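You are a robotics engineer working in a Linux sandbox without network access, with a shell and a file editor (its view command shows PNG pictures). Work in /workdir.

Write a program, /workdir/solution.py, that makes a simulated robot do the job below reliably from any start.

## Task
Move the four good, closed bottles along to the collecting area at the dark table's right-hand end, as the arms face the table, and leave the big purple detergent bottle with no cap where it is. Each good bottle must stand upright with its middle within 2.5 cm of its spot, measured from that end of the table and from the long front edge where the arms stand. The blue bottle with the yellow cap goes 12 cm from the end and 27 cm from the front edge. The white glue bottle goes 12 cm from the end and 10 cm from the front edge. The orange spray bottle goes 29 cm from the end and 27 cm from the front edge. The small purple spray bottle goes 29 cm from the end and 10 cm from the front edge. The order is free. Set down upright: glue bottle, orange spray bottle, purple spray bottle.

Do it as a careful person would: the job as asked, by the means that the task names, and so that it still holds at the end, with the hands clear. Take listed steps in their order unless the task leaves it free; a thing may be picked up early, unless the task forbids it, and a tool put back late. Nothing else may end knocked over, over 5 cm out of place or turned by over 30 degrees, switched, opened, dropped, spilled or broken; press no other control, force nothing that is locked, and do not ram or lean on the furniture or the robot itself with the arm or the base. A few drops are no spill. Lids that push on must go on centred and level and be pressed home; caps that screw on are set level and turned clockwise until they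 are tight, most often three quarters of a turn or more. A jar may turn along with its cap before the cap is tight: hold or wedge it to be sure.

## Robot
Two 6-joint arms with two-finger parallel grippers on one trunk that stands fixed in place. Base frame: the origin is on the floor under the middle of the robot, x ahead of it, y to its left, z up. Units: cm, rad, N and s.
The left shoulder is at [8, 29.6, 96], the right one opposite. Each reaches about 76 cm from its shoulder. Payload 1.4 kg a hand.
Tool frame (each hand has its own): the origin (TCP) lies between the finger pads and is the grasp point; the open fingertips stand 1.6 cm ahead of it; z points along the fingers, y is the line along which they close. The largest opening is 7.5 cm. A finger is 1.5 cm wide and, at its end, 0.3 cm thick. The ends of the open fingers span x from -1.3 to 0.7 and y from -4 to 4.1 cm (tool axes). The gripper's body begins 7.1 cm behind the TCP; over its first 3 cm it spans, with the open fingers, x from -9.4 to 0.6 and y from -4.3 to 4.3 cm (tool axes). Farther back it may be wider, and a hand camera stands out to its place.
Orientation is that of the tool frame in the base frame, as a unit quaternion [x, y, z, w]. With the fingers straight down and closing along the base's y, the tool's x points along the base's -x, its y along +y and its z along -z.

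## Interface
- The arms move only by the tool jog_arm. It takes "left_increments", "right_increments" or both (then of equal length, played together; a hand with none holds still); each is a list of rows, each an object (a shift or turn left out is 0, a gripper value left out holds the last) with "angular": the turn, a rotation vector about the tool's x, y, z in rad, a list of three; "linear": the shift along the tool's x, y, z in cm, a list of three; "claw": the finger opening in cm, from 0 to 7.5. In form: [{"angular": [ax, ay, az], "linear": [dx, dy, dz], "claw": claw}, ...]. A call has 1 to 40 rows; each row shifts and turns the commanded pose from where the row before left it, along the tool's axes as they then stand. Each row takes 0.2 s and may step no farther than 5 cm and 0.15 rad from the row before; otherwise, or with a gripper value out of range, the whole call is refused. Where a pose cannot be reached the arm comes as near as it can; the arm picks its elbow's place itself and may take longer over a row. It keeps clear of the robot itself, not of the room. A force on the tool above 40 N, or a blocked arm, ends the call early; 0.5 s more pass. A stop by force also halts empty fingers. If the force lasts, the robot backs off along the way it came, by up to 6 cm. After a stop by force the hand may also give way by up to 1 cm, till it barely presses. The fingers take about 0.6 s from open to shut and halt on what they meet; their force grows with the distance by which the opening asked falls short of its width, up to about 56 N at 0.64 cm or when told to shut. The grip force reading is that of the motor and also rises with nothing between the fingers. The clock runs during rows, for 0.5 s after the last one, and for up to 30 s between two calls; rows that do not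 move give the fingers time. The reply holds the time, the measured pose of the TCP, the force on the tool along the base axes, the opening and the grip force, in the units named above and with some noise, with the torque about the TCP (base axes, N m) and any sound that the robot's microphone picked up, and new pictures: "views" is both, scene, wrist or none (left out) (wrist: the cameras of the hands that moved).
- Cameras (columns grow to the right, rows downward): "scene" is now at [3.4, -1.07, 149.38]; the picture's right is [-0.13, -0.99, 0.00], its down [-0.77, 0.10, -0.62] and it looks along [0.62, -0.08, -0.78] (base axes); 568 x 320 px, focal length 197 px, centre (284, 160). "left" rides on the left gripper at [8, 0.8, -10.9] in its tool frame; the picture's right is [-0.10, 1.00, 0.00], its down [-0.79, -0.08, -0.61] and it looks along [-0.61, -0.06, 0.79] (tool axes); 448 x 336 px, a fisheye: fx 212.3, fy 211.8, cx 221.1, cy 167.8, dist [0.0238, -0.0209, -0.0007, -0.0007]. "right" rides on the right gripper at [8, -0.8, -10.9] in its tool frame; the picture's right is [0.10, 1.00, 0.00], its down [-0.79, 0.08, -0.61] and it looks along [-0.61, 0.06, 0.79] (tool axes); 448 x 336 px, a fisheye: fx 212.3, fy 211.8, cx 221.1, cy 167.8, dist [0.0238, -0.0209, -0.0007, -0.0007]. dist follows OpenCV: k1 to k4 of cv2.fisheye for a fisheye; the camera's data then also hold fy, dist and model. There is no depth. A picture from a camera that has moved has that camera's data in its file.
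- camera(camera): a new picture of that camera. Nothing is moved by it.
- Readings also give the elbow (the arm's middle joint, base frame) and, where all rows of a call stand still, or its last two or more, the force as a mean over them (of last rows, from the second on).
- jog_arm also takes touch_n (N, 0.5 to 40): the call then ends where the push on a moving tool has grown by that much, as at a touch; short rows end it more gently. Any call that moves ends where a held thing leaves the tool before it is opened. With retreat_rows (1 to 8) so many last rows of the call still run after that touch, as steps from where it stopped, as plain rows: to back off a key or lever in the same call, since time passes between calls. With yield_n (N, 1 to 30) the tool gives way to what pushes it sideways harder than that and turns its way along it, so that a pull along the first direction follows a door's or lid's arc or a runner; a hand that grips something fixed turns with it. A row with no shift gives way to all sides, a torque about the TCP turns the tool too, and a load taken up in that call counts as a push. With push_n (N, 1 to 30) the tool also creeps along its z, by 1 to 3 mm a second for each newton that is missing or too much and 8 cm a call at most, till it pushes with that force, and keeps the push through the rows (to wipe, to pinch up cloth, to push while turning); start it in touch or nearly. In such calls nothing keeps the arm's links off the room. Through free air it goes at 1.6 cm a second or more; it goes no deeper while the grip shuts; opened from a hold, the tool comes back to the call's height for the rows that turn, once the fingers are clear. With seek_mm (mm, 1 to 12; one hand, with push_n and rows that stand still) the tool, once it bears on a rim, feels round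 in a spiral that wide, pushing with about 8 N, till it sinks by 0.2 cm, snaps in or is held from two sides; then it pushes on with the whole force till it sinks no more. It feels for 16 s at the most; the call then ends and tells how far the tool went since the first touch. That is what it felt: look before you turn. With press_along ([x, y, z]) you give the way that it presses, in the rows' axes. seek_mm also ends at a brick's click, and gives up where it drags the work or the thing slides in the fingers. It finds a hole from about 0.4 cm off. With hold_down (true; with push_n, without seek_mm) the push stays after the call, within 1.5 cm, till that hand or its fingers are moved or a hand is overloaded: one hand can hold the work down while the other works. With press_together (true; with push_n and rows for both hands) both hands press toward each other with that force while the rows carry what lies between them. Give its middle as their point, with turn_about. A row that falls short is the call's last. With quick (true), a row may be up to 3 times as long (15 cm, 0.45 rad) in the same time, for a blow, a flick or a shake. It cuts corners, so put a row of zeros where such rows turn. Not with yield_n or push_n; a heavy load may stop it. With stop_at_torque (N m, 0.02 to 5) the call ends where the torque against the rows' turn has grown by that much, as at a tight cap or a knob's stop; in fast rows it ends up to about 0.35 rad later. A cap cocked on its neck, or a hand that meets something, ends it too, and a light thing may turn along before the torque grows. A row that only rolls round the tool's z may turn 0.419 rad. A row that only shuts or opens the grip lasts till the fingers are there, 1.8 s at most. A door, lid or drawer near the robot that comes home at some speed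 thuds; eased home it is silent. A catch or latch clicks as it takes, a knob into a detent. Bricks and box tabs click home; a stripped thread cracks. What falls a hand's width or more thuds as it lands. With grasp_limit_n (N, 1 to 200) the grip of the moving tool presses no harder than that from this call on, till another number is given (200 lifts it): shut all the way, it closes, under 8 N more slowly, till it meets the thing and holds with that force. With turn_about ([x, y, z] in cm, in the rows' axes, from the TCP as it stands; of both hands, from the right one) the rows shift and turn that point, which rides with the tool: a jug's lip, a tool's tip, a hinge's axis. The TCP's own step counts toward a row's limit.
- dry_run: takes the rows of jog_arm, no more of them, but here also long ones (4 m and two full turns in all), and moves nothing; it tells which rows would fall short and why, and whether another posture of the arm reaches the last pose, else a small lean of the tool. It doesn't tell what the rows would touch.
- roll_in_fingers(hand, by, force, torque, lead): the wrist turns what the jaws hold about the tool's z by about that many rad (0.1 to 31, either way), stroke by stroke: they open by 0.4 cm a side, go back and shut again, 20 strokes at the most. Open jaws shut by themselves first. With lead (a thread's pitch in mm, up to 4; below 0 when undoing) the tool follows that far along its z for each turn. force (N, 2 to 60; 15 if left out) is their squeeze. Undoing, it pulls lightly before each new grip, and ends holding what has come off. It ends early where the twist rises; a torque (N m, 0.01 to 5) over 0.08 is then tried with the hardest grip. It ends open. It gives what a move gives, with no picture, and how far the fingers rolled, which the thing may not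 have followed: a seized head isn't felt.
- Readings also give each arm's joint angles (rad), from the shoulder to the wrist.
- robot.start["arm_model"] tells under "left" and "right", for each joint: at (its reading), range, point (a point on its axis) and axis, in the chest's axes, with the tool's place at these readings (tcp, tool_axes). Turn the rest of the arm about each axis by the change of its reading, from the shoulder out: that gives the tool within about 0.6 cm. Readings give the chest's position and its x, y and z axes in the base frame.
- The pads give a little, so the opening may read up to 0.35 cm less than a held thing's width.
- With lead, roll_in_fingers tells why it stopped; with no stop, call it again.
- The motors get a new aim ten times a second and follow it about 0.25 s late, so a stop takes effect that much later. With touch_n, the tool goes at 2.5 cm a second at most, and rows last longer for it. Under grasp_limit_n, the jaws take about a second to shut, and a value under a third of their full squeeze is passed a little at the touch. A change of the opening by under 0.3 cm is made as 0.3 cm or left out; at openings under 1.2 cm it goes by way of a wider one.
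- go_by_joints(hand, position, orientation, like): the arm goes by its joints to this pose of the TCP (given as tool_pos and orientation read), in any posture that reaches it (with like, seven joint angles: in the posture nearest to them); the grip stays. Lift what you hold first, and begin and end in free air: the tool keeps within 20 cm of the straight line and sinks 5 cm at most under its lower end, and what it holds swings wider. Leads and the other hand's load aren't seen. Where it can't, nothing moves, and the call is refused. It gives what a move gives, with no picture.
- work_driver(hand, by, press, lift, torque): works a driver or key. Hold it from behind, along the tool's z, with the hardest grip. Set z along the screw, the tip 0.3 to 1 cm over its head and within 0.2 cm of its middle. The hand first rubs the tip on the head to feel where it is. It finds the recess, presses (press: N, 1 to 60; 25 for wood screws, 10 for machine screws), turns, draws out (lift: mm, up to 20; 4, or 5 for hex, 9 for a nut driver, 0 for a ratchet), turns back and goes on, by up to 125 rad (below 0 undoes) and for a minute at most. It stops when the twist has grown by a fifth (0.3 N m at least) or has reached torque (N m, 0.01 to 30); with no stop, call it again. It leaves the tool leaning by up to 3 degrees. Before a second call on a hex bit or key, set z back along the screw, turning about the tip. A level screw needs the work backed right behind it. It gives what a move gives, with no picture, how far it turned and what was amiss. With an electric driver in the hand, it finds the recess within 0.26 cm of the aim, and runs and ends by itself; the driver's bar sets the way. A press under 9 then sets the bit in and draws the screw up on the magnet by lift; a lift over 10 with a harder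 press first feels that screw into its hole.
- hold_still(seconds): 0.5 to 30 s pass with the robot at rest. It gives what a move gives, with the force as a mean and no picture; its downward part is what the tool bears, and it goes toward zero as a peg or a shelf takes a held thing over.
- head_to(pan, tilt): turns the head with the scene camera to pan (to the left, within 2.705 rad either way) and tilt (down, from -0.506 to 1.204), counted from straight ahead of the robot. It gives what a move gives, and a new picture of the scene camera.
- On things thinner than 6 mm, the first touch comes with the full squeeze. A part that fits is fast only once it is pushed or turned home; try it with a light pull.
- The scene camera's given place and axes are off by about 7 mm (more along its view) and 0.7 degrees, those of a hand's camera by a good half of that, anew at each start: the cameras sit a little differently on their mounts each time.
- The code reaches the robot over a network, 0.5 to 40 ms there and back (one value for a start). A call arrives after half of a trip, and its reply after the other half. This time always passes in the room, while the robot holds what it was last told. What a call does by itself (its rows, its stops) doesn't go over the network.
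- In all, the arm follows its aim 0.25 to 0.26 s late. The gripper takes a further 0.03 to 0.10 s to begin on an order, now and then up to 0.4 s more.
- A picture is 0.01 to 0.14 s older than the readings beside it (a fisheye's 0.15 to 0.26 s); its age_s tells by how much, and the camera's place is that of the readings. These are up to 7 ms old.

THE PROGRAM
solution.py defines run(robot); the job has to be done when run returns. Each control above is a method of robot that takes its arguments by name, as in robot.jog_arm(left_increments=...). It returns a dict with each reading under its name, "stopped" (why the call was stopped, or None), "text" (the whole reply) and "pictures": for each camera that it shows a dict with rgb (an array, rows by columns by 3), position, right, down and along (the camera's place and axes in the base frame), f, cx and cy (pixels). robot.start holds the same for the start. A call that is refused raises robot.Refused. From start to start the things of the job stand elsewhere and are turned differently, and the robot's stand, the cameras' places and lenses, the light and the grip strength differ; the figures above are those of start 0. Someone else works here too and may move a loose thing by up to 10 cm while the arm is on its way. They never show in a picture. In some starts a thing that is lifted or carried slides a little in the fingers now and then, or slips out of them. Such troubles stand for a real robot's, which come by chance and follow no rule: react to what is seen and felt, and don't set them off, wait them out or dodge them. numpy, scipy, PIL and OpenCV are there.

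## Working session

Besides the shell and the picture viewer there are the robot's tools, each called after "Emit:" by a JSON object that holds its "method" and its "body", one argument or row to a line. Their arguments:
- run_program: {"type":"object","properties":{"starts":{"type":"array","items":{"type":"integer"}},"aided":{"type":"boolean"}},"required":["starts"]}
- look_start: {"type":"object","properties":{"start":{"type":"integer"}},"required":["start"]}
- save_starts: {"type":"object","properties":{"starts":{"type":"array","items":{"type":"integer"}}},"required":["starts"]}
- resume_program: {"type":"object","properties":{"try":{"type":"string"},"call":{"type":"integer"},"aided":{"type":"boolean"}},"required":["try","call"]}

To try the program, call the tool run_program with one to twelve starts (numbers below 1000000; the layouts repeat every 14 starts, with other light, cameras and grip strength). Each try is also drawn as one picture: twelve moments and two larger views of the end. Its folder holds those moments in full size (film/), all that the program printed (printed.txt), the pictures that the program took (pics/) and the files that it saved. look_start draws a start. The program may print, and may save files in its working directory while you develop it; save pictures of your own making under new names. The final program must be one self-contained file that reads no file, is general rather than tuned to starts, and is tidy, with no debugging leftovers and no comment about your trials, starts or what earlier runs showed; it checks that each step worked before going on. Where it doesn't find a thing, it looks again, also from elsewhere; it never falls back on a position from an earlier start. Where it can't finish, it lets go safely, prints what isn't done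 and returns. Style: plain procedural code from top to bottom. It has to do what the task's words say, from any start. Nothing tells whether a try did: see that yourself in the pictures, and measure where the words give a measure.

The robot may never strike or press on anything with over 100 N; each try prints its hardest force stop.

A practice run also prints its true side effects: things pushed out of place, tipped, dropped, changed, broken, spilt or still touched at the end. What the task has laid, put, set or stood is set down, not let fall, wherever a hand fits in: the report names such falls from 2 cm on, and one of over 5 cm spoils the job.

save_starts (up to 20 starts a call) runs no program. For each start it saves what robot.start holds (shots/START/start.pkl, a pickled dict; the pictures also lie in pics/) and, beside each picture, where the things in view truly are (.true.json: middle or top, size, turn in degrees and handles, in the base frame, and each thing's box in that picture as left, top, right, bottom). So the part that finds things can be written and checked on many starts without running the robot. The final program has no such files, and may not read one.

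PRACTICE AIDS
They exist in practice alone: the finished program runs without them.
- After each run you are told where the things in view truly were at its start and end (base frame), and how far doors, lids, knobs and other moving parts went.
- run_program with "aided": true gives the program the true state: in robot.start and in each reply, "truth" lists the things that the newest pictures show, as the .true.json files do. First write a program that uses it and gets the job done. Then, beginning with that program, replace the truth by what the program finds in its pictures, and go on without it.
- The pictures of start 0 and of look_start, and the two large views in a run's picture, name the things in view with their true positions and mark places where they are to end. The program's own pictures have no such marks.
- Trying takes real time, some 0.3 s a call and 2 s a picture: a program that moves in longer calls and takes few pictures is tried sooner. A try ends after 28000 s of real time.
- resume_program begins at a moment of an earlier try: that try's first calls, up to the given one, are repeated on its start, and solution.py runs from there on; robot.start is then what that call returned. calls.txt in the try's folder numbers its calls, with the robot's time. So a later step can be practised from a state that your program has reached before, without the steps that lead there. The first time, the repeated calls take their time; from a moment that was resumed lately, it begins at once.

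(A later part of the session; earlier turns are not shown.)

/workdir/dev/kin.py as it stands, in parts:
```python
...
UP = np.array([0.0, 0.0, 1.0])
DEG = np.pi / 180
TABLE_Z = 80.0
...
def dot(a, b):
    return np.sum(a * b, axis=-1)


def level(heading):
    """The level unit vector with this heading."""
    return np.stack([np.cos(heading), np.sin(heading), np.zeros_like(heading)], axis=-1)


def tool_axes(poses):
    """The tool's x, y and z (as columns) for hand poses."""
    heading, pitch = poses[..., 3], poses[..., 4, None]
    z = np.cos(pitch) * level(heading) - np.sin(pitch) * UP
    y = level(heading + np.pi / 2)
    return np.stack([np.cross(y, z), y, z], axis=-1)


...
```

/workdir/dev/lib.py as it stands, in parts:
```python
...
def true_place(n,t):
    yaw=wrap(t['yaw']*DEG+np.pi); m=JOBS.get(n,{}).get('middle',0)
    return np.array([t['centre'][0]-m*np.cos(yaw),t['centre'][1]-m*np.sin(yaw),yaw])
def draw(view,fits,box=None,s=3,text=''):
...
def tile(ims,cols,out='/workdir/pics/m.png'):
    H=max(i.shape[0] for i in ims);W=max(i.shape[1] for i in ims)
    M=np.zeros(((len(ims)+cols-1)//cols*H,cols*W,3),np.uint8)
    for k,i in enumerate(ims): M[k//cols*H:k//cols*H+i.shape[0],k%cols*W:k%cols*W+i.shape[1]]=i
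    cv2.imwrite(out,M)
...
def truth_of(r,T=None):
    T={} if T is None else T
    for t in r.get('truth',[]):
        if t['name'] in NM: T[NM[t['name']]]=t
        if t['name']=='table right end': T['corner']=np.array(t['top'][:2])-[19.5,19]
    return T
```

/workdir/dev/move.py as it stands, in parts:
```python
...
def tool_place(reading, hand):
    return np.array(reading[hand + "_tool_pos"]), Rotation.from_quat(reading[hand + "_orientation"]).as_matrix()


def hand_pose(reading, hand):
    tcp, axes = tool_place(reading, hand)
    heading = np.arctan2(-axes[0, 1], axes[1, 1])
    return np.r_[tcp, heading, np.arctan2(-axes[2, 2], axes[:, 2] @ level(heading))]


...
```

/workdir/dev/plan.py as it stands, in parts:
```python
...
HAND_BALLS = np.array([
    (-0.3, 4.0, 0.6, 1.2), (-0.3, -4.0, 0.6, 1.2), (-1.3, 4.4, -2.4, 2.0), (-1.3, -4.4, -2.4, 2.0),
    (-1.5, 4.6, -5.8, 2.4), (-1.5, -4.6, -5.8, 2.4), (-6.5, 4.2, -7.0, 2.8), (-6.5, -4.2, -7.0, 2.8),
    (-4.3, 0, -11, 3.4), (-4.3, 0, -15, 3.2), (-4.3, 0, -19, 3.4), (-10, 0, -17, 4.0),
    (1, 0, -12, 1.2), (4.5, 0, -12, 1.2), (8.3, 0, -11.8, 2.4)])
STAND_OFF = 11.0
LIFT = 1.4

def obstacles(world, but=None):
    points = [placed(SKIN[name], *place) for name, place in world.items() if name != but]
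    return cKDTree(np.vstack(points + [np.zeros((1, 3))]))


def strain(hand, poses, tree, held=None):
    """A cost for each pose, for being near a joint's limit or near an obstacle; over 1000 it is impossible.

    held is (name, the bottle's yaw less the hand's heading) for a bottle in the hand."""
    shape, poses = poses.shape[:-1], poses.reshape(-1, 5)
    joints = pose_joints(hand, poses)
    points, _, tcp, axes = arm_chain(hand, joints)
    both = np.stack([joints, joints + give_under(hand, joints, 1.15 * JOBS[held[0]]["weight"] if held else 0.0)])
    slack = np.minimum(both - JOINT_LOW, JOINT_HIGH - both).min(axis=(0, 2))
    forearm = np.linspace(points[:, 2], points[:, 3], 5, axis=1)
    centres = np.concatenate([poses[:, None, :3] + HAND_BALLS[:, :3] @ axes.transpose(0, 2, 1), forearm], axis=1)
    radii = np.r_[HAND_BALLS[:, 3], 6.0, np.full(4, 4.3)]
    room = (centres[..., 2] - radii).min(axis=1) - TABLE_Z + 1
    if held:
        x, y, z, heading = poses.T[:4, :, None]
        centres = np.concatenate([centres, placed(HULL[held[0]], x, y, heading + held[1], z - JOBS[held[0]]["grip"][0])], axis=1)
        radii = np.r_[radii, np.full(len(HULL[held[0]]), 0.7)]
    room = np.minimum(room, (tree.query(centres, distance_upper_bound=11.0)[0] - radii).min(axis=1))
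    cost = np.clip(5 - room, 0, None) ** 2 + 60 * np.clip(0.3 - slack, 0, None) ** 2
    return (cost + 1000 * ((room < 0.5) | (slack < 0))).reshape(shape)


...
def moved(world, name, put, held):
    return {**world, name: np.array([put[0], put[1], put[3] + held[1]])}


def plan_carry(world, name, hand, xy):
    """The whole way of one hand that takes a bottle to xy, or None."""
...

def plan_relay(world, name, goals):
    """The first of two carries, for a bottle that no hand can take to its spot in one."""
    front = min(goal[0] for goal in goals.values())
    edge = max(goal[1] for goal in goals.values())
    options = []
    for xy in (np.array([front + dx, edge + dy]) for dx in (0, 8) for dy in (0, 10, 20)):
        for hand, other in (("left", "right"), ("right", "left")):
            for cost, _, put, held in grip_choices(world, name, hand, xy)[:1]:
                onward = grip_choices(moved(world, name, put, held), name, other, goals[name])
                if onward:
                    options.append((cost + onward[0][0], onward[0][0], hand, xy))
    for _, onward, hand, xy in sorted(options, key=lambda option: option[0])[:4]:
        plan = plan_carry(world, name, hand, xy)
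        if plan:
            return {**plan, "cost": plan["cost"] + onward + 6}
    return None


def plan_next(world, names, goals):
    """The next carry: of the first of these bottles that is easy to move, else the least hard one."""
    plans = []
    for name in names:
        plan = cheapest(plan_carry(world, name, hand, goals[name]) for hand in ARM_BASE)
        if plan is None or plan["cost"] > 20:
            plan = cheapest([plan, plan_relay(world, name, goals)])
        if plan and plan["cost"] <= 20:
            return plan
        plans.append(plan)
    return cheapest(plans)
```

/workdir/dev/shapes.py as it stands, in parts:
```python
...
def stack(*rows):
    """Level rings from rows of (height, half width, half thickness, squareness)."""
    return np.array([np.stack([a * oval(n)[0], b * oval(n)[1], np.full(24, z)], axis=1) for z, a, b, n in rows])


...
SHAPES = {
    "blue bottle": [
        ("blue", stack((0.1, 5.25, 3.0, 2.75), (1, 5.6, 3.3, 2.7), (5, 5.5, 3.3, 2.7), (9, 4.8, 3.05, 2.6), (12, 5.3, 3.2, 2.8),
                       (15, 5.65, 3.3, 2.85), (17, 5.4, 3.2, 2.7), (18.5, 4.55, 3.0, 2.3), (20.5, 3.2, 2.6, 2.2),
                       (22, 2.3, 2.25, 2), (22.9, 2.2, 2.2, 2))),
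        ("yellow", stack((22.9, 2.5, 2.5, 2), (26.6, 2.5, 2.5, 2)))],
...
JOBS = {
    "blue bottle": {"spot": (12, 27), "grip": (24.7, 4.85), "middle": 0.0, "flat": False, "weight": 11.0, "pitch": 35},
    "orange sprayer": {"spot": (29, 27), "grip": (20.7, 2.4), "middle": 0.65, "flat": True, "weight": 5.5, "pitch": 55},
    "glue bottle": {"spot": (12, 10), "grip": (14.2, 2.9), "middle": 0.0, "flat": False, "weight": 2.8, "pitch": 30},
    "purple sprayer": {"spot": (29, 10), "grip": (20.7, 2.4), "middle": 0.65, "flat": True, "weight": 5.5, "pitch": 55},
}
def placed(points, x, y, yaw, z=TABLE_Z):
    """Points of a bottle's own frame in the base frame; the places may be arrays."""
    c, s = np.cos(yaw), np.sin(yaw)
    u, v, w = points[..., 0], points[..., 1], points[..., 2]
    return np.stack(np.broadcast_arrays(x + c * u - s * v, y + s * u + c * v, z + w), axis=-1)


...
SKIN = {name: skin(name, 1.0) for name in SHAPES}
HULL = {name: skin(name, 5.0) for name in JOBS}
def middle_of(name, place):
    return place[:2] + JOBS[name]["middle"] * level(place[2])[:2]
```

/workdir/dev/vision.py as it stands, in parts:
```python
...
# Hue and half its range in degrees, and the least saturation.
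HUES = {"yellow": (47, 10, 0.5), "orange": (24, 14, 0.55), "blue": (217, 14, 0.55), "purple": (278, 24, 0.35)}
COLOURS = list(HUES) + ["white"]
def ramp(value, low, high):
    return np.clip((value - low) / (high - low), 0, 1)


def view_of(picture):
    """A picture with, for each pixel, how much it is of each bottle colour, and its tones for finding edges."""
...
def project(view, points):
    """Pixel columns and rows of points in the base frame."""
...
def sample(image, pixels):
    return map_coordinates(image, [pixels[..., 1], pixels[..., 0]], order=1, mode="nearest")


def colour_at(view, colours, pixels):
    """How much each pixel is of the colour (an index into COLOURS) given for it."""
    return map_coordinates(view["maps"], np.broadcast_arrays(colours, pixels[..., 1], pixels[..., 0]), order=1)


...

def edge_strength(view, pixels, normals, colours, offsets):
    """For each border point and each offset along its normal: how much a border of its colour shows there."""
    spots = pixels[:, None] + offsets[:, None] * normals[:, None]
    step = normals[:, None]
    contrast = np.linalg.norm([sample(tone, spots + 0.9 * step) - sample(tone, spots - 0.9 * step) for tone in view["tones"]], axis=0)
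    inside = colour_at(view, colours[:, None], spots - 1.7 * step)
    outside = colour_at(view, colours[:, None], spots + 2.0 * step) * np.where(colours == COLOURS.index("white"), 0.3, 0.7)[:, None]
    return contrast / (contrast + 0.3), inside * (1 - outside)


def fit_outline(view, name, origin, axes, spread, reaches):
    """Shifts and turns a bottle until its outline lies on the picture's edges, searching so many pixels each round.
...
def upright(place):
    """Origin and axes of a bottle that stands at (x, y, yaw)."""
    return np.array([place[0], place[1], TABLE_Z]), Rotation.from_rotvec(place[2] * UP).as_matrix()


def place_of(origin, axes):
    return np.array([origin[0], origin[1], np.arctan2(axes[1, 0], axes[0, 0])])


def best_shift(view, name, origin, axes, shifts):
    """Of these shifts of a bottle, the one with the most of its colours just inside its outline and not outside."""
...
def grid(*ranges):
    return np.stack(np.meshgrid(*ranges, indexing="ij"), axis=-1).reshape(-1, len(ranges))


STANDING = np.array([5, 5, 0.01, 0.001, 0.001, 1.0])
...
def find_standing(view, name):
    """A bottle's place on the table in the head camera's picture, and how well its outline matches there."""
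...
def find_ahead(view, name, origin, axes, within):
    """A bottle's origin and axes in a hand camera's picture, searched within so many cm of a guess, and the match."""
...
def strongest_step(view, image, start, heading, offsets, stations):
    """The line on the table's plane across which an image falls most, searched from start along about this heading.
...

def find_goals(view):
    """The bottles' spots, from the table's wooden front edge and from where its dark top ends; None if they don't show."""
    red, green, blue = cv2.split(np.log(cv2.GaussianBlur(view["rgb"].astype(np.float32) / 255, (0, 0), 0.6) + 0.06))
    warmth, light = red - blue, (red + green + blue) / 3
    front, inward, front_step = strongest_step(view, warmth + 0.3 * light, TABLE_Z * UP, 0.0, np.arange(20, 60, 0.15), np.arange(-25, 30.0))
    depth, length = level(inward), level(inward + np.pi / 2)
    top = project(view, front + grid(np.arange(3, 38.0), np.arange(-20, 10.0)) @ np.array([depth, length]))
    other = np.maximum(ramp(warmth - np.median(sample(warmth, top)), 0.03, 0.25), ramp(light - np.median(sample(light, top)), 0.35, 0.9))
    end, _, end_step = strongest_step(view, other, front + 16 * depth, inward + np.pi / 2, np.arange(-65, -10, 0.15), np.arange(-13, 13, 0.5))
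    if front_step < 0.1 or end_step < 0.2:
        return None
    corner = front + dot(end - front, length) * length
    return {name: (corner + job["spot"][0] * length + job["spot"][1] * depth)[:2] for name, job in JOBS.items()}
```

```bash
cd /workdir && cat > dev/t4.py <<'EOF'
exec(open('/workdir/dev/lib.py').read())
L=pickle.load(open('runs/006_start1/log.pkl','rb')); ims=[]
for tag,n,c,r,T in L:
    if c=='scene' or tag in('off',): continue
    v=view_of(r['pictures'][c]); tcp,ax=tool_place(r,c)
    if tag=='d11.0': o,a=upright(true_place(n,T[n])); o,a,m=find_ahead(v,n,o,a,4.5)
    elif tag[0]=='d': o,a,m=find_ahead(v,n,o,a,1.5)
    elif tag=='closed': o,a,m=find_ahead(v,n,o,a,1.5)
    else: o,a,m=find_ahead(v,n,tcp+ax@ro,ax@ra,2)
    ro,ra=(o-tcp)@ax,ax.T@a
    g=o+a[:,2]*JOBS[n]['grip'][0]
    s=f"{n[:4]} {tag} m{m:.2f} grip{np.round((g-tcp)@ax,1)} up{np.round(ra[:,2]/DEG,0)}"
    print(s,'tilt',T[n]['tilt'],'foot',T[n]['foot_top_z'][0],'z',round(tcp[2],1))
    if tag in('d11.0','d2.5','closed','held','open'): ims.append(draw(v,[(n,o,a)],(60,0,400,336),.8,s[:22]))
tile(ims,5)
EOF
python3 dev/t4.py
```

```text
blue d11.0 m0.63 grip[ 5.4 -2.  12.7] up[-57.   1.  -4.] tilt 0 foot 80.0 z 108.7
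blue d6 m0.45 grip[ 3.5 -2.1  8. ] up[-57.   1.  -4.] tilt 0 foot 80.0 z 106.9
blue d2.5 m0.22 grip[ 2.9 -2.1  4.2] up[-57.   1.  -4.] tilt 0 foot 80.0 z 105.6
blue d0 m0.18 grip[ 1.9 -1.3  1.3] up[-57.  -0.  -4.] tilt 0 foot 80.0 z 105.0
blue closed m0.12 grip[ 1.9 -0.   1.1] up[-57.  -1.  -4.] tilt 2 foot 79.9 z 105.1
blue held m0.11 grip[2.1 0.1 1.6] up[-57.  -1.  -4.] tilt 2 foot 80.3 z 106.1
blue carry m0.00 grip[ 3.6 -2.1  0.1] up[-57.  -1.  -4.] tilt 1 foot 80.0 z 122.5
blue carry m0.00 grip[ 2.3 -1.1  1.8] up[-57.  -1.  -4.] tilt 0 foot 80.0 z 107.0
blue carry m0.00 grip[ 2.3 -0.5  3.3] up[-57.  -1.  -4.] tilt 0 foot 80.0 z 106.3
blue open m0.00 grip[ 2.3 -2.2  1.2] up[-57.  -1.  -4.] tilt 0 foot 80.0 z 105.6
blue d11.0 m0.65 grip[ 3.2 -1.7 13.6] up[-55.   1. -17.] tilt 0 foot 80.0 z 108.4
blue d6 m0.52 grip[ 2.1 -2.   8.1] up[-55.   1. -16.] tilt 0 foot 80.0 z 106.7
blue d2.5 m0.29 grip[ 1.6 -2.1  4.4] up[-55.   1. -15.] tilt 0 foot 80.0 z 105.6
blue d0 m0.23 grip[ 1.6 -1.2  1.8] up[-56.   1. -14.] tilt 0 foot 80.0 z 104.8
blue closed m0.21 grip[ 1.5 -0.   1.2] up[-55.   1. -14.] tilt 2 foot 79.9 z 104.9
blue held m0.19 grip[1.6 0.  1.2] up[-55.   2. -15.] tilt 2 foot 80.7 z 106.3
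blue carry m0.27 grip[ 1.5 -0.   1.2] up[-55.   1. -14.] tilt 2 foot 80.7 z 105.9
blue carry m0.28 grip[ 1.1 -0.1  1.6] up[-55.   2. -14.] tilt 1 foot 81.3 z 106.0
blue carry m0.25 grip[ 1.  -0.2  2.8] up[-56.   1. -14.] tilt 1 foot 81.4 z 106.0
blue open m0.28 grip[ 1.4 -0.4  2.4] up[-56.   2. -14.] tilt 0 foot 80.0 z 104.5
oran d11.0 m0.80 grip[-1.4 -0.9 12.2] up[-51.   2. -25.] tilt 0 foot 80.0 z 105.3
oran d6 m0.69 grip[-0.9 -0.4  5.5] up[-50.   3. -27.] tilt 0 foot 80.0 z 103.1
oran d2.5 m0.53 grip[-0.4 -0.4  1.8] up[-50.   3. -28.] tilt 0 foot 80.0 z 101.9
oran d0 m0.49 grip[-0.  -0.3 -1. ] up[-50.   3. -28.] tilt 0 foot 80.0 z 100.9
oran closed m0.53 grip[-0.8 -0.3 -0.8] up[-51.   0. -27.] tilt 1 foot 80.0 z 100.4
oran held m0.55 grip[-0.8 -0.3 -0.8] up[-51.   0. -27.] tilt 2 foot 80.8 z 101.5
oran carry m0.51 grip[ 0.  -0.3 -0.4] up[-51.  -0. -26.] tilt 3 foot 80.2 z 101.8
oran carry m0.49 grip[-0.3 -0.3 -0.4] up[-52.  -0. -24.] tilt 3 foot 81.4 z 103.1
oran carry m0.63 grip[-0.4 -0.3 -0.5] up[-52.   0. -25.] tilt 2 foot 80.1 z 101.8
oran open m0.46 grip[-0.7  0.4  0.3] up[-53.   2. -22.] tilt 0 foot 80.0 z 101.5
glue d11.0 m0.80 grip[ 1.5 -2.2 12.8] up[-54.  -1. -18.] tilt 0 foot 80.0 z 97.9
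glue d6 m0.58 grip[ 1.6 -2.   6.9] up[-55.  -0. -17.] tilt 0 foot 80.0 z 96.4
glue d2.5 m0.37 grip[ 1.1 -1.7  3.2] up[-55.   0. -17.] tilt 0 foot 80.0 z 95.1
glue d0 m0.26 grip[ 1.1 -2.  -0.3] up[-55.  -0. -17.] tilt 0 foot 80.0 z 94.3
glue closed m0.30 grip[ 0.8 -0.1  0.8] up[-54.   3. -18.] tilt 5 foot 79.8 z 94.4
glue held m0.35 grip[ 0.9 -0.   0.6] up[-54.   4. -18.] tilt 5 foot 81.1 z 95.9
glue carry m0.35 grip[ 0.9 -0.1  0.9] up[-55.   4. -16.] tilt 4 foot 82.3 z 96.3
glue carry m0.25 grip[ 1.5 -0.1  1.1] up[-55.   4. -15.] tilt 2 foot 83.0 z 96.6
glue carry m0.52 grip[0.8 0.  0.8] up[-55.   4. -14.] tilt 1 foot 83.1 z 96.4
glue open m0.65 grip[ 1.4 -1.  -0.1] up[-55.   2. -16.] tilt 1 foot 80.0 z 93.7
purp d11.0 m0.64 grip[-0.7 -0.5 10.1] up[-52.   5. -25.] tilt 0 foot 80.0 z 105.4
purp d6 m0.69 grip[-0.5 -0.3  5.4] up[-50.   3. -27.] tilt 0 foot 80.0 z 103.3
purp d2.5 m0.54 grip[-0.4 -0.4  2.1] up[-50.   2. -27.] tilt 0 foot 80.0 z 101.9
purp d0 m0.51 grip[-0.3 -0.3 -0.6] up[-50.   2. -27.] tilt 0 foot 80.0 z 100.4
purp closed m0.47 grip[-0.8 -0.3 -0.4] up[-51.  -0. -27.] tilt 2 foot 80.0 z 100.5
purp held m0.52 grip[ 0.8 -0.3  0.4] up[-52.  -2. -23.] tilt 3 foot 80.0 z 103.4
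purp carry m0.69 grip[ 1.9 -0.2  1. ] up[-54.  -2. -18.] tilt 3 foot 79.9 z 103.5
purp carry m0.70 grip[ 1.9 -0.2  0.7] up[-55.  -1. -17.] tilt 7 foot 79.9 z 103.4
purp carry m0.16 grip[ 1.8  1.1 -1.1] up[-53.  -6. -21.] tilt 38 foot 78.2 z 99.4
purp open m0.16 grip[ 2.6 -0.2 -2.5] up[-54.  -2. -20.] tilt 85 foot 78.2 z 101.2
```

View /workdir/pics/m.png

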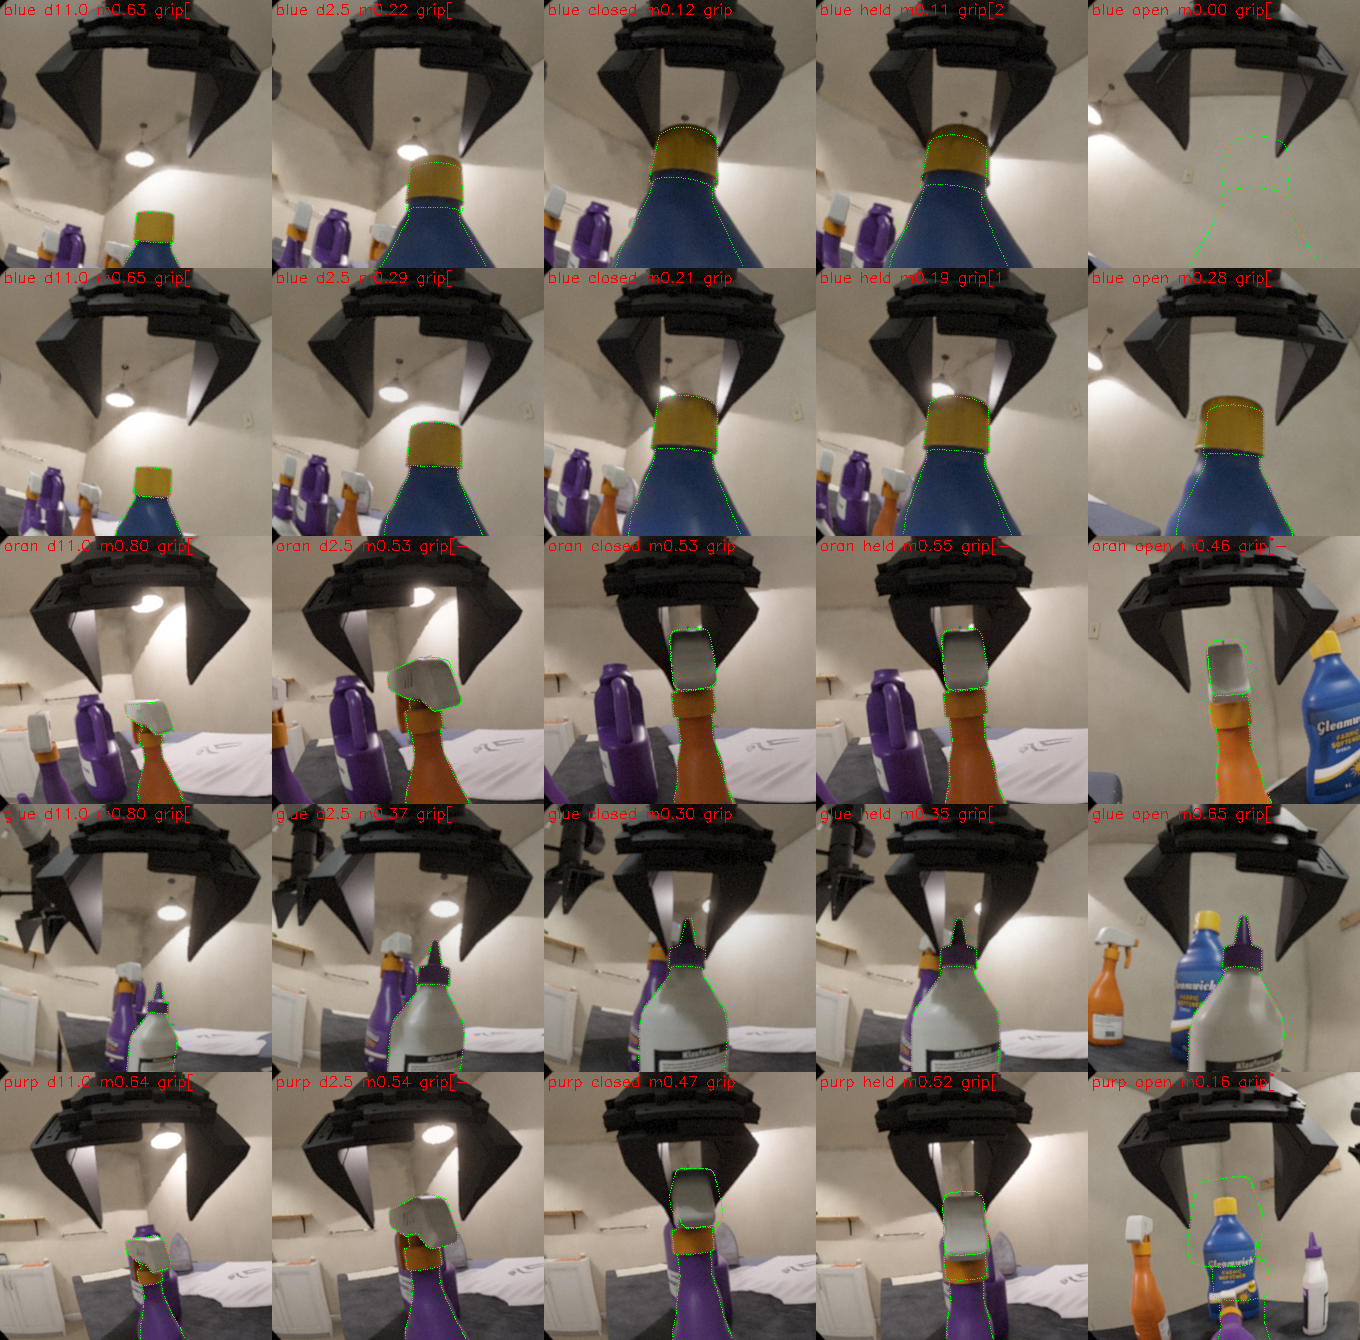

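```bash
cd /workdir && cat > dev/t5.py <<'EOF'
exec(open('/workdir/dev/lib.py').read())
L=pickle.load(open('runs/006_start1/log.pkl','rb')); ims=[]
for k in (4,20,21):
    tag,n,c,r,T=L[k]; v=view_of(r['pictures'][c]); print(tag,hand_pose(r,c)[3:]/DEG)
    ims.append(draw(v,[],(110,0,330,200),2))
    m=v['maps']; im=np.stack([m[2],m[0],m[1]],-1)[:200,110:330]; ims.append(cv2.rotate(cv2.resize((im*255).astype(np.uint8),None,fx=2,fy=2),cv2.ROTATE_180))
tile(ims[::2]+ims[1::2],3)
EOF
python3 dev/t5.py
```

```text
d2.5 [49.44  4.74]
d0 [43.02 14.65]
closed [42.45 14.36]
```

View /workdir/pics/m.png

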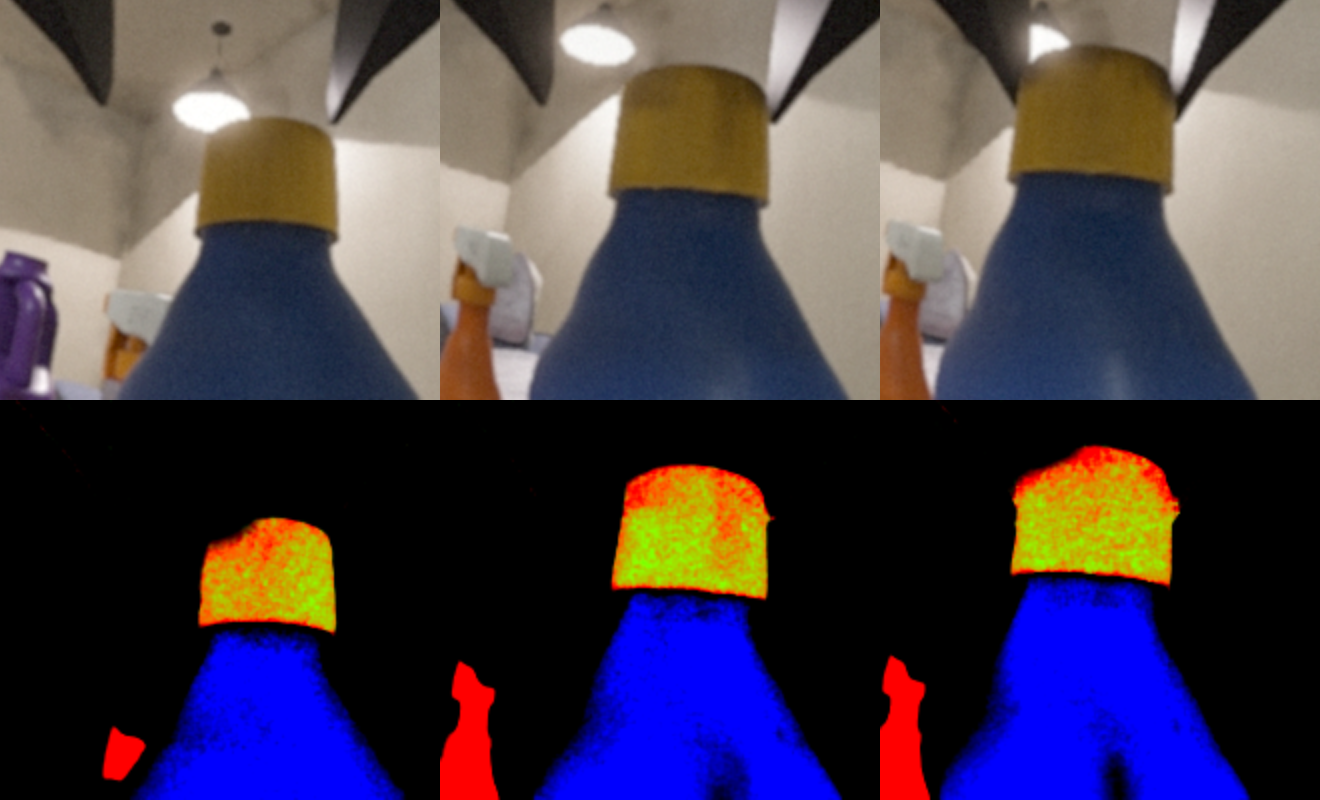

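```bash
cd /workdir && python3 - <<'EOF'
s=open('dev/vision.py').read()
s=s.replace('''HUES = {"yellow": (47, 10, 0.5), "orange": (24, 14, 0.55), "blue": (217, 14, 0.55), "purple": (278, 24, 0.35)}''',
'''HUES = {"yellow": (46, 12, 0.5), "orange": (24, 14, 0.55), "blue": (217, 14, 0.5), "purple": (278, 24, 0.35)}''')
s=s.replace('''def edge_strength(view, pixels, normals, colours, offsets):
    """For each border point and each offset along its normal: how much a border of its colour shows there."""
    spots = pixels[:, None] + offsets[:, None] * normals[:, None]
    step = normals[:, None]
    contrast = np.linalg.norm([sample(tone, spots + 0.9 * step) - sample(tone, spots - 0.9 * step) for tone in view["tones"]], axis=0)
    inside = colour_at(view, colours[:, None], spots - 1.7 * step)
    outside = colour_at(view, colours[:, None], spots + 2.0 * step) * np.where(colours == COLOURS.index("white"), 0.3, 0.7)[:, None]
    return contrast / (contrast + 0.3), inside * (1 - outside)
''','''def edge_strength(view, pixels, normals, colours, offsets, zoom):
    """For each border point and each offset along its normal: how much a border of its colour shows there.

    zoom is the number of pixels to a cm; seen from near, a bottle's glossy rim is wide and has little colour."""
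    spots = pixels[:, None] + offsets[:, None] * normals[:, None]
    step = normals[:, None] * max(1.0, zoom / 10)
    contrast = np.linalg.norm([sample(tone, spots + 0.9 * step) - sample(tone, spots - 0.9 * step) for tone in view["tones"]], axis=0)
    inside = np.maximum(*(colour_at(view, colours[:, None], spots - deep * step) for deep in (1.7, max(1.7, min(4.5, zoom / 2)))))
    outside = colour_at(view, colours[:, None], spots + 2.0 * step) * np.where(colours == COLOURS.index("white"), 0.3, 0.7)[:, None]
    return contrast / (contrast + 0.3), inside * (1 - outside)
''')
s=s.replace("edge_strength(view, pixels, normals, colours, offsets)\n        peaks","edge_strength(view, pixels, normals, colours, offsets, view[\"f\"] / np.linalg.norm(centre - view[\"position\"]))\n        peaks")
open('dev/vision.py','w').write(s)
EOF
python3 dev/t4.py | cut -c1-62 | paste - - ; cat > dev/t6.py <<'EOF'
exec(open('/workdir/dev/lib.py').read())
L=pickle.load(open('runs/006_start1/log.pkl','rb')); ims=[]
for tag,n,c,r,T in L:
    if c!='scene' or tag not in('down','standoff'): continue
    v=view_of(r['pictures'][c]); p,m=find_standing(v,n); print(tag,n,p-true_place(n,T[n]),m)
    u=project(v,np.r_[T[n]['centre']])
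    ims.append(draw(v,[(n,*upright(p))],(u[0]-60,u[1]-50,u[0]+60,u[1]+70),2.4,tag))
tile(ims[::2]+ims[1::2],5,'pics/m2.png')
EOF
python3 dev/t6.py
```

```text
blue d11.0 m0.97 grip[ 5.4 -2.  12.8] up[-57.   1.  -4.] tilt 	blue d6 m0.93 grip[ 3.7 -2.1  7.6] up[-57.   0.  -2.] tilt 0 f
blue d2.5 m0.76 grip[ 2.2 -2.1  4.3] up[-57.  -0.   1.] tilt 0	blue d0 m0.70 grip[ 1.5 -1.3  1.5] up[-57.  -1.   2.] tilt 0 f
blue closed m0.62 grip[1.6 0.  1.1] up[-57.  -0.   3.] tilt 2 	blue held m0.65 grip[ 1.6 -0.   1.1] up[-57.  -1.   3.] tilt 2
blue carry m0.00 grip[ 0.9 -2.1 -0.9] up[-57.  -1.   3.] tilt 	blue carry m0.00 grip[-1.1 -3.8 -0.3] up[-57.  -1.   3.] tilt 
blue carry m0.00 grip[-0.5 -2.4 -0.1] up[-57.  -1.   3.] tilt 	blue open m0.00 grip[-1.1 -4.2  0.8] up[-57.  -1.   3.] tilt 0
blue d11.0 m0.94 grip[ 3.2 -1.7 13.7] up[-55.   2. -17.] tilt 	blue d6 m0.96 grip[ 2.3 -2.   8. ] up[-56.   1. -11.] tilt 0 f
blue d2.5 m0.95 grip[ 1.8 -2.   4.3] up[-57.   0.  -9.] tilt 0	blue d0 m0.87 grip[ 1.7 -1.2  1.8] up[-57.   0.  -7.] tilt 0 f
blue closed m0.81 grip[ 1.6 -0.   1.3] up[-57.   1.  -7.] tilt	blue held m0.76 grip[ 1.6 -0.   1.2] up[-57.   1.  -8.] tilt 2
blue carry m0.85 grip[ 1.5 -0.   1.3] up[-57.   1.  -7.] tilt 	blue carry m0.88 grip[ 1.6 -0.   1.3] up[-57.   1.  -7.] tilt 
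blue carry m0.77 grip[ 1.5 -0.   1.4] up[-57.   1.  -8.] tilt 	blue open m0.86 grip[ 2.  -0.1  0.9] up[-57.   1.  -7.] tilt 0
oran d11.0 m0.87 grip[-1.3 -0.9 12. ] up[-51.   3. -26.] tilt 	oran d6 m0.76 grip[-0.9 -0.4  5.4] up[-50.   4. -28.] tilt 0 f
oran d2.5 m0.59 grip[-0.3 -0.4  1.7] up[-50.   3. -28.] tilt 0	oran d0 m0.53 grip[-0.  -0.3 -1. ] up[-50.   3. -28.] tilt 0 f
oran closed m0.52 grip[-0.7 -0.3 -0.8] up[-51.   0. -26.] tilt	oran held m0.60 grip[-0.8 -0.3 -0.8] up[-51.  -0. -26.] tilt 2
oran carry m0.52 grip[-0.2 -0.3 -0.4] up[-51.   0. -25.] tilt 	oran carry m0.54 grip[-0.3 -0.3 -0.4] up[-52.  -0. -24.] tilt 
oran carry m0.67 grip[-0.3 -0.3 -0.4] up[-52.  -0. -24.] tilt 	oran open m0.53 grip[-0.7  0.4  0.4] up[-53.   2. -21.] tilt 0
glue d11.0 m0.81 grip[ 1.4 -2.2 12.9] up[-54.  -1. -19.] tilt 	glue d6 m0.76 grip[ 1.4 -2.   7.4] up[-55.  -0. -16.] tilt 0 f
glue d2.5 m0.46 grip[ 1.  -1.8  3.4] up[-55.  -0. -15.] tilt 0	glue d0 m0.50 grip[ 0.8 -1.8  1. ] up[-55.  -0. -16.] tilt 0 f
glue closed m0.32 grip[ 0.8 -0.1  0.6] up[-55.   4. -16.] tilt	glue held m0.48 grip[0.9 0.1 0.6] up[-55.   5. -16.] tilt 5 fo
glue carry m0.27 grip[ 0.1 -0.2  3. ] up[-55.   7. -16.] tilt 	glue carry m0.38 grip[ 0.3 -0.   2.2] up[-54.   7. -16.] tilt 
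glue carry m0.72 grip[0.8 0.  0.8] up[-55.   5. -14.] tilt 1 f	glue open m0.78 grip[ 1.3 -1.  -0.1] up[-55.   2. -16.] tilt 1
purp d11.0 m0.71 grip[-0.6 -0.5 10.2] up[-50.   3. -28.] tilt 	purp d6 m0.70 grip[-0.5 -0.2  5.3] up[-49.   5. -29.] tilt 0 f
purp d2.5 m0.60 grip[-0.4 -0.2  2. ] up[-49.   4. -29.] tilt 0	purp d0 m0.59 grip[-0.3 -0.4 -0.6] up[-50.   2. -28.] tilt 0 f
purp closed m0.49 grip[-0.8 -0.3 -0.6] up[-49.   0. -29.] tilt	purp held m0.43 grip[ 1.  -0.2 -1. ] up[-49.  -1. -29.] tilt 3
purp carry m0.73 grip[ 2.  -0.2 -0.2] up[-50.  -1. -28.] tilt 	purp carry m0.78 grip[ 1.9 -0.2  0.5] up[-51.  -1. -25.] tilt 
purp carry m0.18 grip[0.3 1.4 1.6] up[-52.  -5. -24.] tilt 38 	purp open m0.09 grip[ 0.9  0.8 -0.3] up[-52.  -6. -24.] tilt 8
standoff blue bottle [ 0.87 -0.71 -0.07] 0.5917440331645831
down blue bottle [ 0.87 -1.02 -0.05] 0.7524735656328313
standoff blue bottle [ 0.84 -1.   -0.06] 0.5800554688316428
down blue bottle [ 0.71 -1.44  0.04] 0.561676597567712
standoff orange sprayer [ 1.39 -0.67 -0.1 ] 0.4979300723545329
down orange sprayer [ 1.69 -1.21  2.92] 0.329112754174124
standoff glue bottle [ 1.36 -0.22  2.86] 0.5259524362901777
down glue bottle [13.02 80.23  2.32] 0.34645654919954016
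standoff purple sprayer [ 0.99 -0.36 -3.07] 0.33426137903643216
down purple sprayer [-41.36   4.22   0.82] 0.0
```

View /workdir/pics/m2.png

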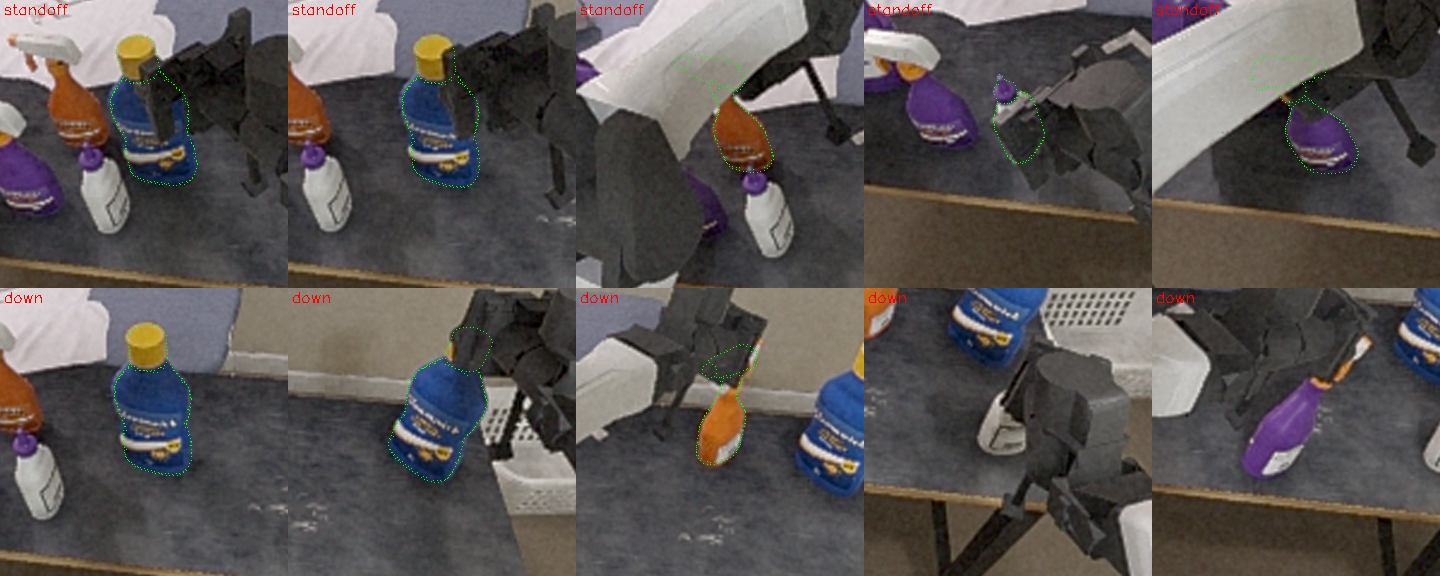

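```bash
cd /workdir && python3 - <<'EOF'
s=open('dev/vision.py').read()
a=s.index('def find_goals(view):')
s=s[:a]+'''def find_table(view):
    """The place (x, y, yaw) of the table's right front corner, from its wooden front edge and from where its dark
    top ends, and how plainly these two show."""
    red, green, blue = cv2.split(np.log(cv2.GaussianBlur(view["rgb"].astype(np.float32) / 255, (0, 0), 0.6) + 0.06))
    warmth, light = red - blue, (red + green + blue) / 3
    front, yaw, front_step = strongest_step(view, warmth + 0.3 * light, TABLE_Z * UP, 0.0, np.arange(20, 60, 0.15), np.arange(-25, 30.0))
    depth, length = level(yaw), level(yaw + np.pi / 2)
    top = project(view, front + grid(np.arange(3, 38.0), np.arange(-20, 10.0)) @ np.array([depth, length]))
    other = np.maximum(ramp(warmth - np.median(sample(warmth, top)), 0.03, 0.25), ramp(light - np.median(sample(light, top)), 0.35, 0.9))
    end, _, end_step = strongest_step(view, other, front + 16 * depth, yaw + np.pi / 2, np.arange(-65, -10, 0.15), np.arange(-13, 13, 0.5))
    corner = front + dot(end - front, length) * length
    return np.r_[corner[:2], yaw], min(3 * front_step, 1.5 * end_step)


def find_near(view, name, place, within):
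    """A standing bottle's place in the head camera's picture, within so many cm of a guess, and the match."""
    origin, axes = upright(place)
    near = np.linspace(-within, within, 21)
    origin = origin + best_shift(view, name, origin, axes, grid(near, near, [0]))
    origin, axes, match = fit_outline(view, name, origin, axes, STANDING * [1, 1, 1, 1, 1, 0.1], (3, 2.5, 2, 1.5))
    return place_of(origin, axes), match
'''
open('dev/vision.py','w').write(s)

s=open('dev/shapes.py').read()
s=s.replace('"grip": (14.2, 2.9)','"grip": (13.95, 2.88)')
s+='''

def spot_of(world, name):
    """Where a bottle's middle is to end. The world holds the places of the bottles and of the table's corner."""
    from_end, from_front = JOBS[name]["spot"]
    return placed(np.array([from_front, from_end, 0.0]), *world["table"])[:2]


def off_spot(world, name):
    return np.linalg.norm(middle_of(name, world[name]) - spot_of(world, name))
'''
open('dev/shapes.py','w').write(s)

s=open('dev/plan.py').read()
s=s.replace('LIFT = 1.4','LIFT = 2.2')
s=s.replace('''    points = [placed(SKIN[name], *place) for name, place in world.items() if name != but]
    return cKDTree(np.vstack(points + [np.zeros((1, 3))]))''','''    points = [placed(SKIN[name], *world[name]) for name in SHAPES if name in world and name != but]
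    return {"bottles": cKDTree(np.vstack(points + [np.zeros((1, 3))])), "table": world["table"]}''')
s=s.replace('''len(HULL[held[0]]), 0.7)]
''','''len(HULL[held[0]]), 0.7)]
        for inward in tree["table"][2] + np.array([0, np.pi / 2]):
            room = np.minimum(room, (poses[:, :2] - tree["table"][:2]) @ level(inward)[:2] - 2)
''')
s=s.replace('(tree.query(','(tree["bottles"].query(').replace('tree','around')
s=s.replace('''def plan_relay(world, name, goals):
    """The first of two carries, for a bottle that no hand can take to its spot in one."""
    front = min(goal[0] for goal in goals.values())
    edge = max(goal[1] for goal in goals.values())
    options = []
    for xy in (np.array([front + dx, edge + dy]) for dx in (0, 8) for dy in (0, 10, 20)):''','''def plan_relay(world, name):
    """The first of two carries, for a bottle that no hand can take to its spot in one."""
    options = []
    for xy in placed(grid([10, 18], [29, 39, 49], [0]), *world["table"])[:, :2]:''')
s=s.replace('name, other, goals[name])','name, other, spot_of(world, name))').replace('def plan_next(world, names, goals):','def plan_next(world, names):')
s=s.replace('plan_carry(world, name, hand, goals[name])','plan_carry(world, name, hand, spot_of(world, name))').replace('plan_relay(world, name, goals)','plan_relay(world, name)')
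open('dev/plan.py','w').write(s)
EOF
cat > dev/simplan.py <<'EOF'
exec(open('/workdir/dev/lib.py').read())
def layout(s):
    T={}
    for c in ['scene','left','right']: truth_of({'truth':json.load(open(f'shots/{s}/pics/000_{c}.true.json'))['things']},T)
    return {**{n:true_place(n,T[n]) for n in SHAPES},'table':np.r_[T['corner'],0]}
def room(h,poses,ar):
    c=poses[:,None,:3]+HAND_BALLS[:,:3]@tool_axes(poses).transpose(0,2,1)
    return min(9,(ar['bottles'].query(c)[0]-HAND_BALLS[:,3]).min())
if __name__=='__main__':
  for s in map(int,sys.argv[1:]):
    w=layout(s); t0=time.time(); out=[]
    for it in range(9):
        names=[n for n in JOBS if off_spot(w,n)>1]
        if not names: break
        p=plan_next(w,names)
        if not p: out.append('STUCK'); break
        ar=obstacles(w,p['name']); r1=room(p['hand'],np.linspace(p['come'][:-1],p['come'][1:],12).reshape(-1,5),ar); r2=room(p['hand'],np.linspace(p['come'][-1],p['pick'],12),ar)
        out.append(f"{p['name'][:2]}/{p['hand'][0]} p{p['pick'][4]/DEG:.0f} h{p['pick'][3]/DEG:.0f}>{p['put'][3]/DEG:.0f}"+('' if np.allclose(p['xy'],spot_of(w,p['name'])) else f"@{p['xy']}")+f" c{p['cost']:.0f} r{r1:.0f},{r2:.0f}")
        w=moved(w,p['name'],p['put'],p['held'])
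    print(s,' | '.join(out),f'{time.time()-t0:.0f}s',flush=True)
EOF
python3 dev/simplan.py 0 1 2 3 4 5 6 7 8 9 10 11 12 13
```

```text
0 bl/r p10 h41>-1 c2 r9,9 | gl/r p25 h50>-1 c2 r9,7 | pu/r p0 h78>-5 c8 r9,9 | or/l p10 h64>-39@[57. -4.] c35 r9,6 | or/l p0 h-39>-56 c11 r9,5 7s
1 bl/r p5 h49>4 c3 r9,9 | or/l p20 h65>-35 c13 r6,5 | gl/r p20 h58>-19 c2 r9,7 | pu/l p25 h67>-46 c11 r9,9 2s
2 bl/r p15 h40>4 c2 r9,9 | gl/r p25 h55>5 c2 r9,6 | pu/r p0 h71>6 c13 r9,6 | or/l p10 h63>-58 c28 r9,6 7s
3 bl/r p5 h38>4 c2 r9,7 | or/l p10 h71>-33 c17 r4,4 | gl/r p25 h48>5 c2 r9,9 | pu/l p25 h66>-42 c11 r9,9 2s
4 bl/r p0 h85>4 c4 r9,5 | gl/r p25 h51>-14 c2 r9,9 | pu/l p20 h65>-46 c23 r9,2 | or/l p20 h63>-50 c15 r9,9 6s
5 bl/r p0 h29>4 c2 r9,5 | or/r p0 h85>21 c3 r6,6 | gl/r p25 h45>-14 c2 r9,6 | pu/r p25 h88>29 c2 r9,9 2s
6 bl/r p15 h34>9 c2 r9,6 | or/r p5 h96>25 c12 r6,2 | gl/r p25 h75>33 c3 r9,6 | pu/r p25 h88>34 c2 r9,9 2s
7 bl/r p10 h51>4 c4 r9,8 | or/l p20 h69>-35 c12 r5,4 | gl/r p25 h58>-14 c2 r9,9 | pu/l p25 h68>-46 c11 r9,9 2s
8 bl/r p15 h41>-1 c2 r9,8 | gl/r p25 h49>-1 c2 r9,9 | pu/l p30 h66>-46 c17 r9,4 | or/l p25 h63>-25@[57.  6.] c26 r9,9 | or/l p0 h-25>-46 c3 r9,9 6s
9 bl/r p5 h28>4 c2 r9,9 | gl/r p25 h50>5 c2 r9,8 | pu/l p25 h62>-42 c20 r9,4 | or/l p10 h56>-48 c27 r9,9 5s
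10 bl/r p5 h36>4 c2 r9,9 | gl/r p15 h85>-20 c2 r9,6 | pu/l p25 h58>-42 c21 r9,4 | or/l p10 h65>-48 c20 r9,9 6s
11 bl/l p15 h-9>-42@[49. -9.] c8 r6,7 | bl/r p15 h26>4 c1 r9,9 | gl/r p25 h46>5 c2 r9,9 | pu/l p25 h64>-42 c16 r9,5 | or/l p10 h71>-48 c16 r9,9 6s
12 bl/r p20 h39>4 c2 r9,5 | gl/r p25 h45>-14 c2 r9,9 | pu/r p0 h86>-1 c6 r9,4 | or/l p20 h61>-60 c19 r9,8 5s
13 bl/l p0 h6>-38@[49. -4.] c9 r4,4 | bl/r p15 h31>9 c1 r9,9 | gl/r p25 h44>12 c1 r9,7 | pu/r p5 h91>31 c2 r9,6 | or/l p10 h54>-65 c32 r5,5 7s
```

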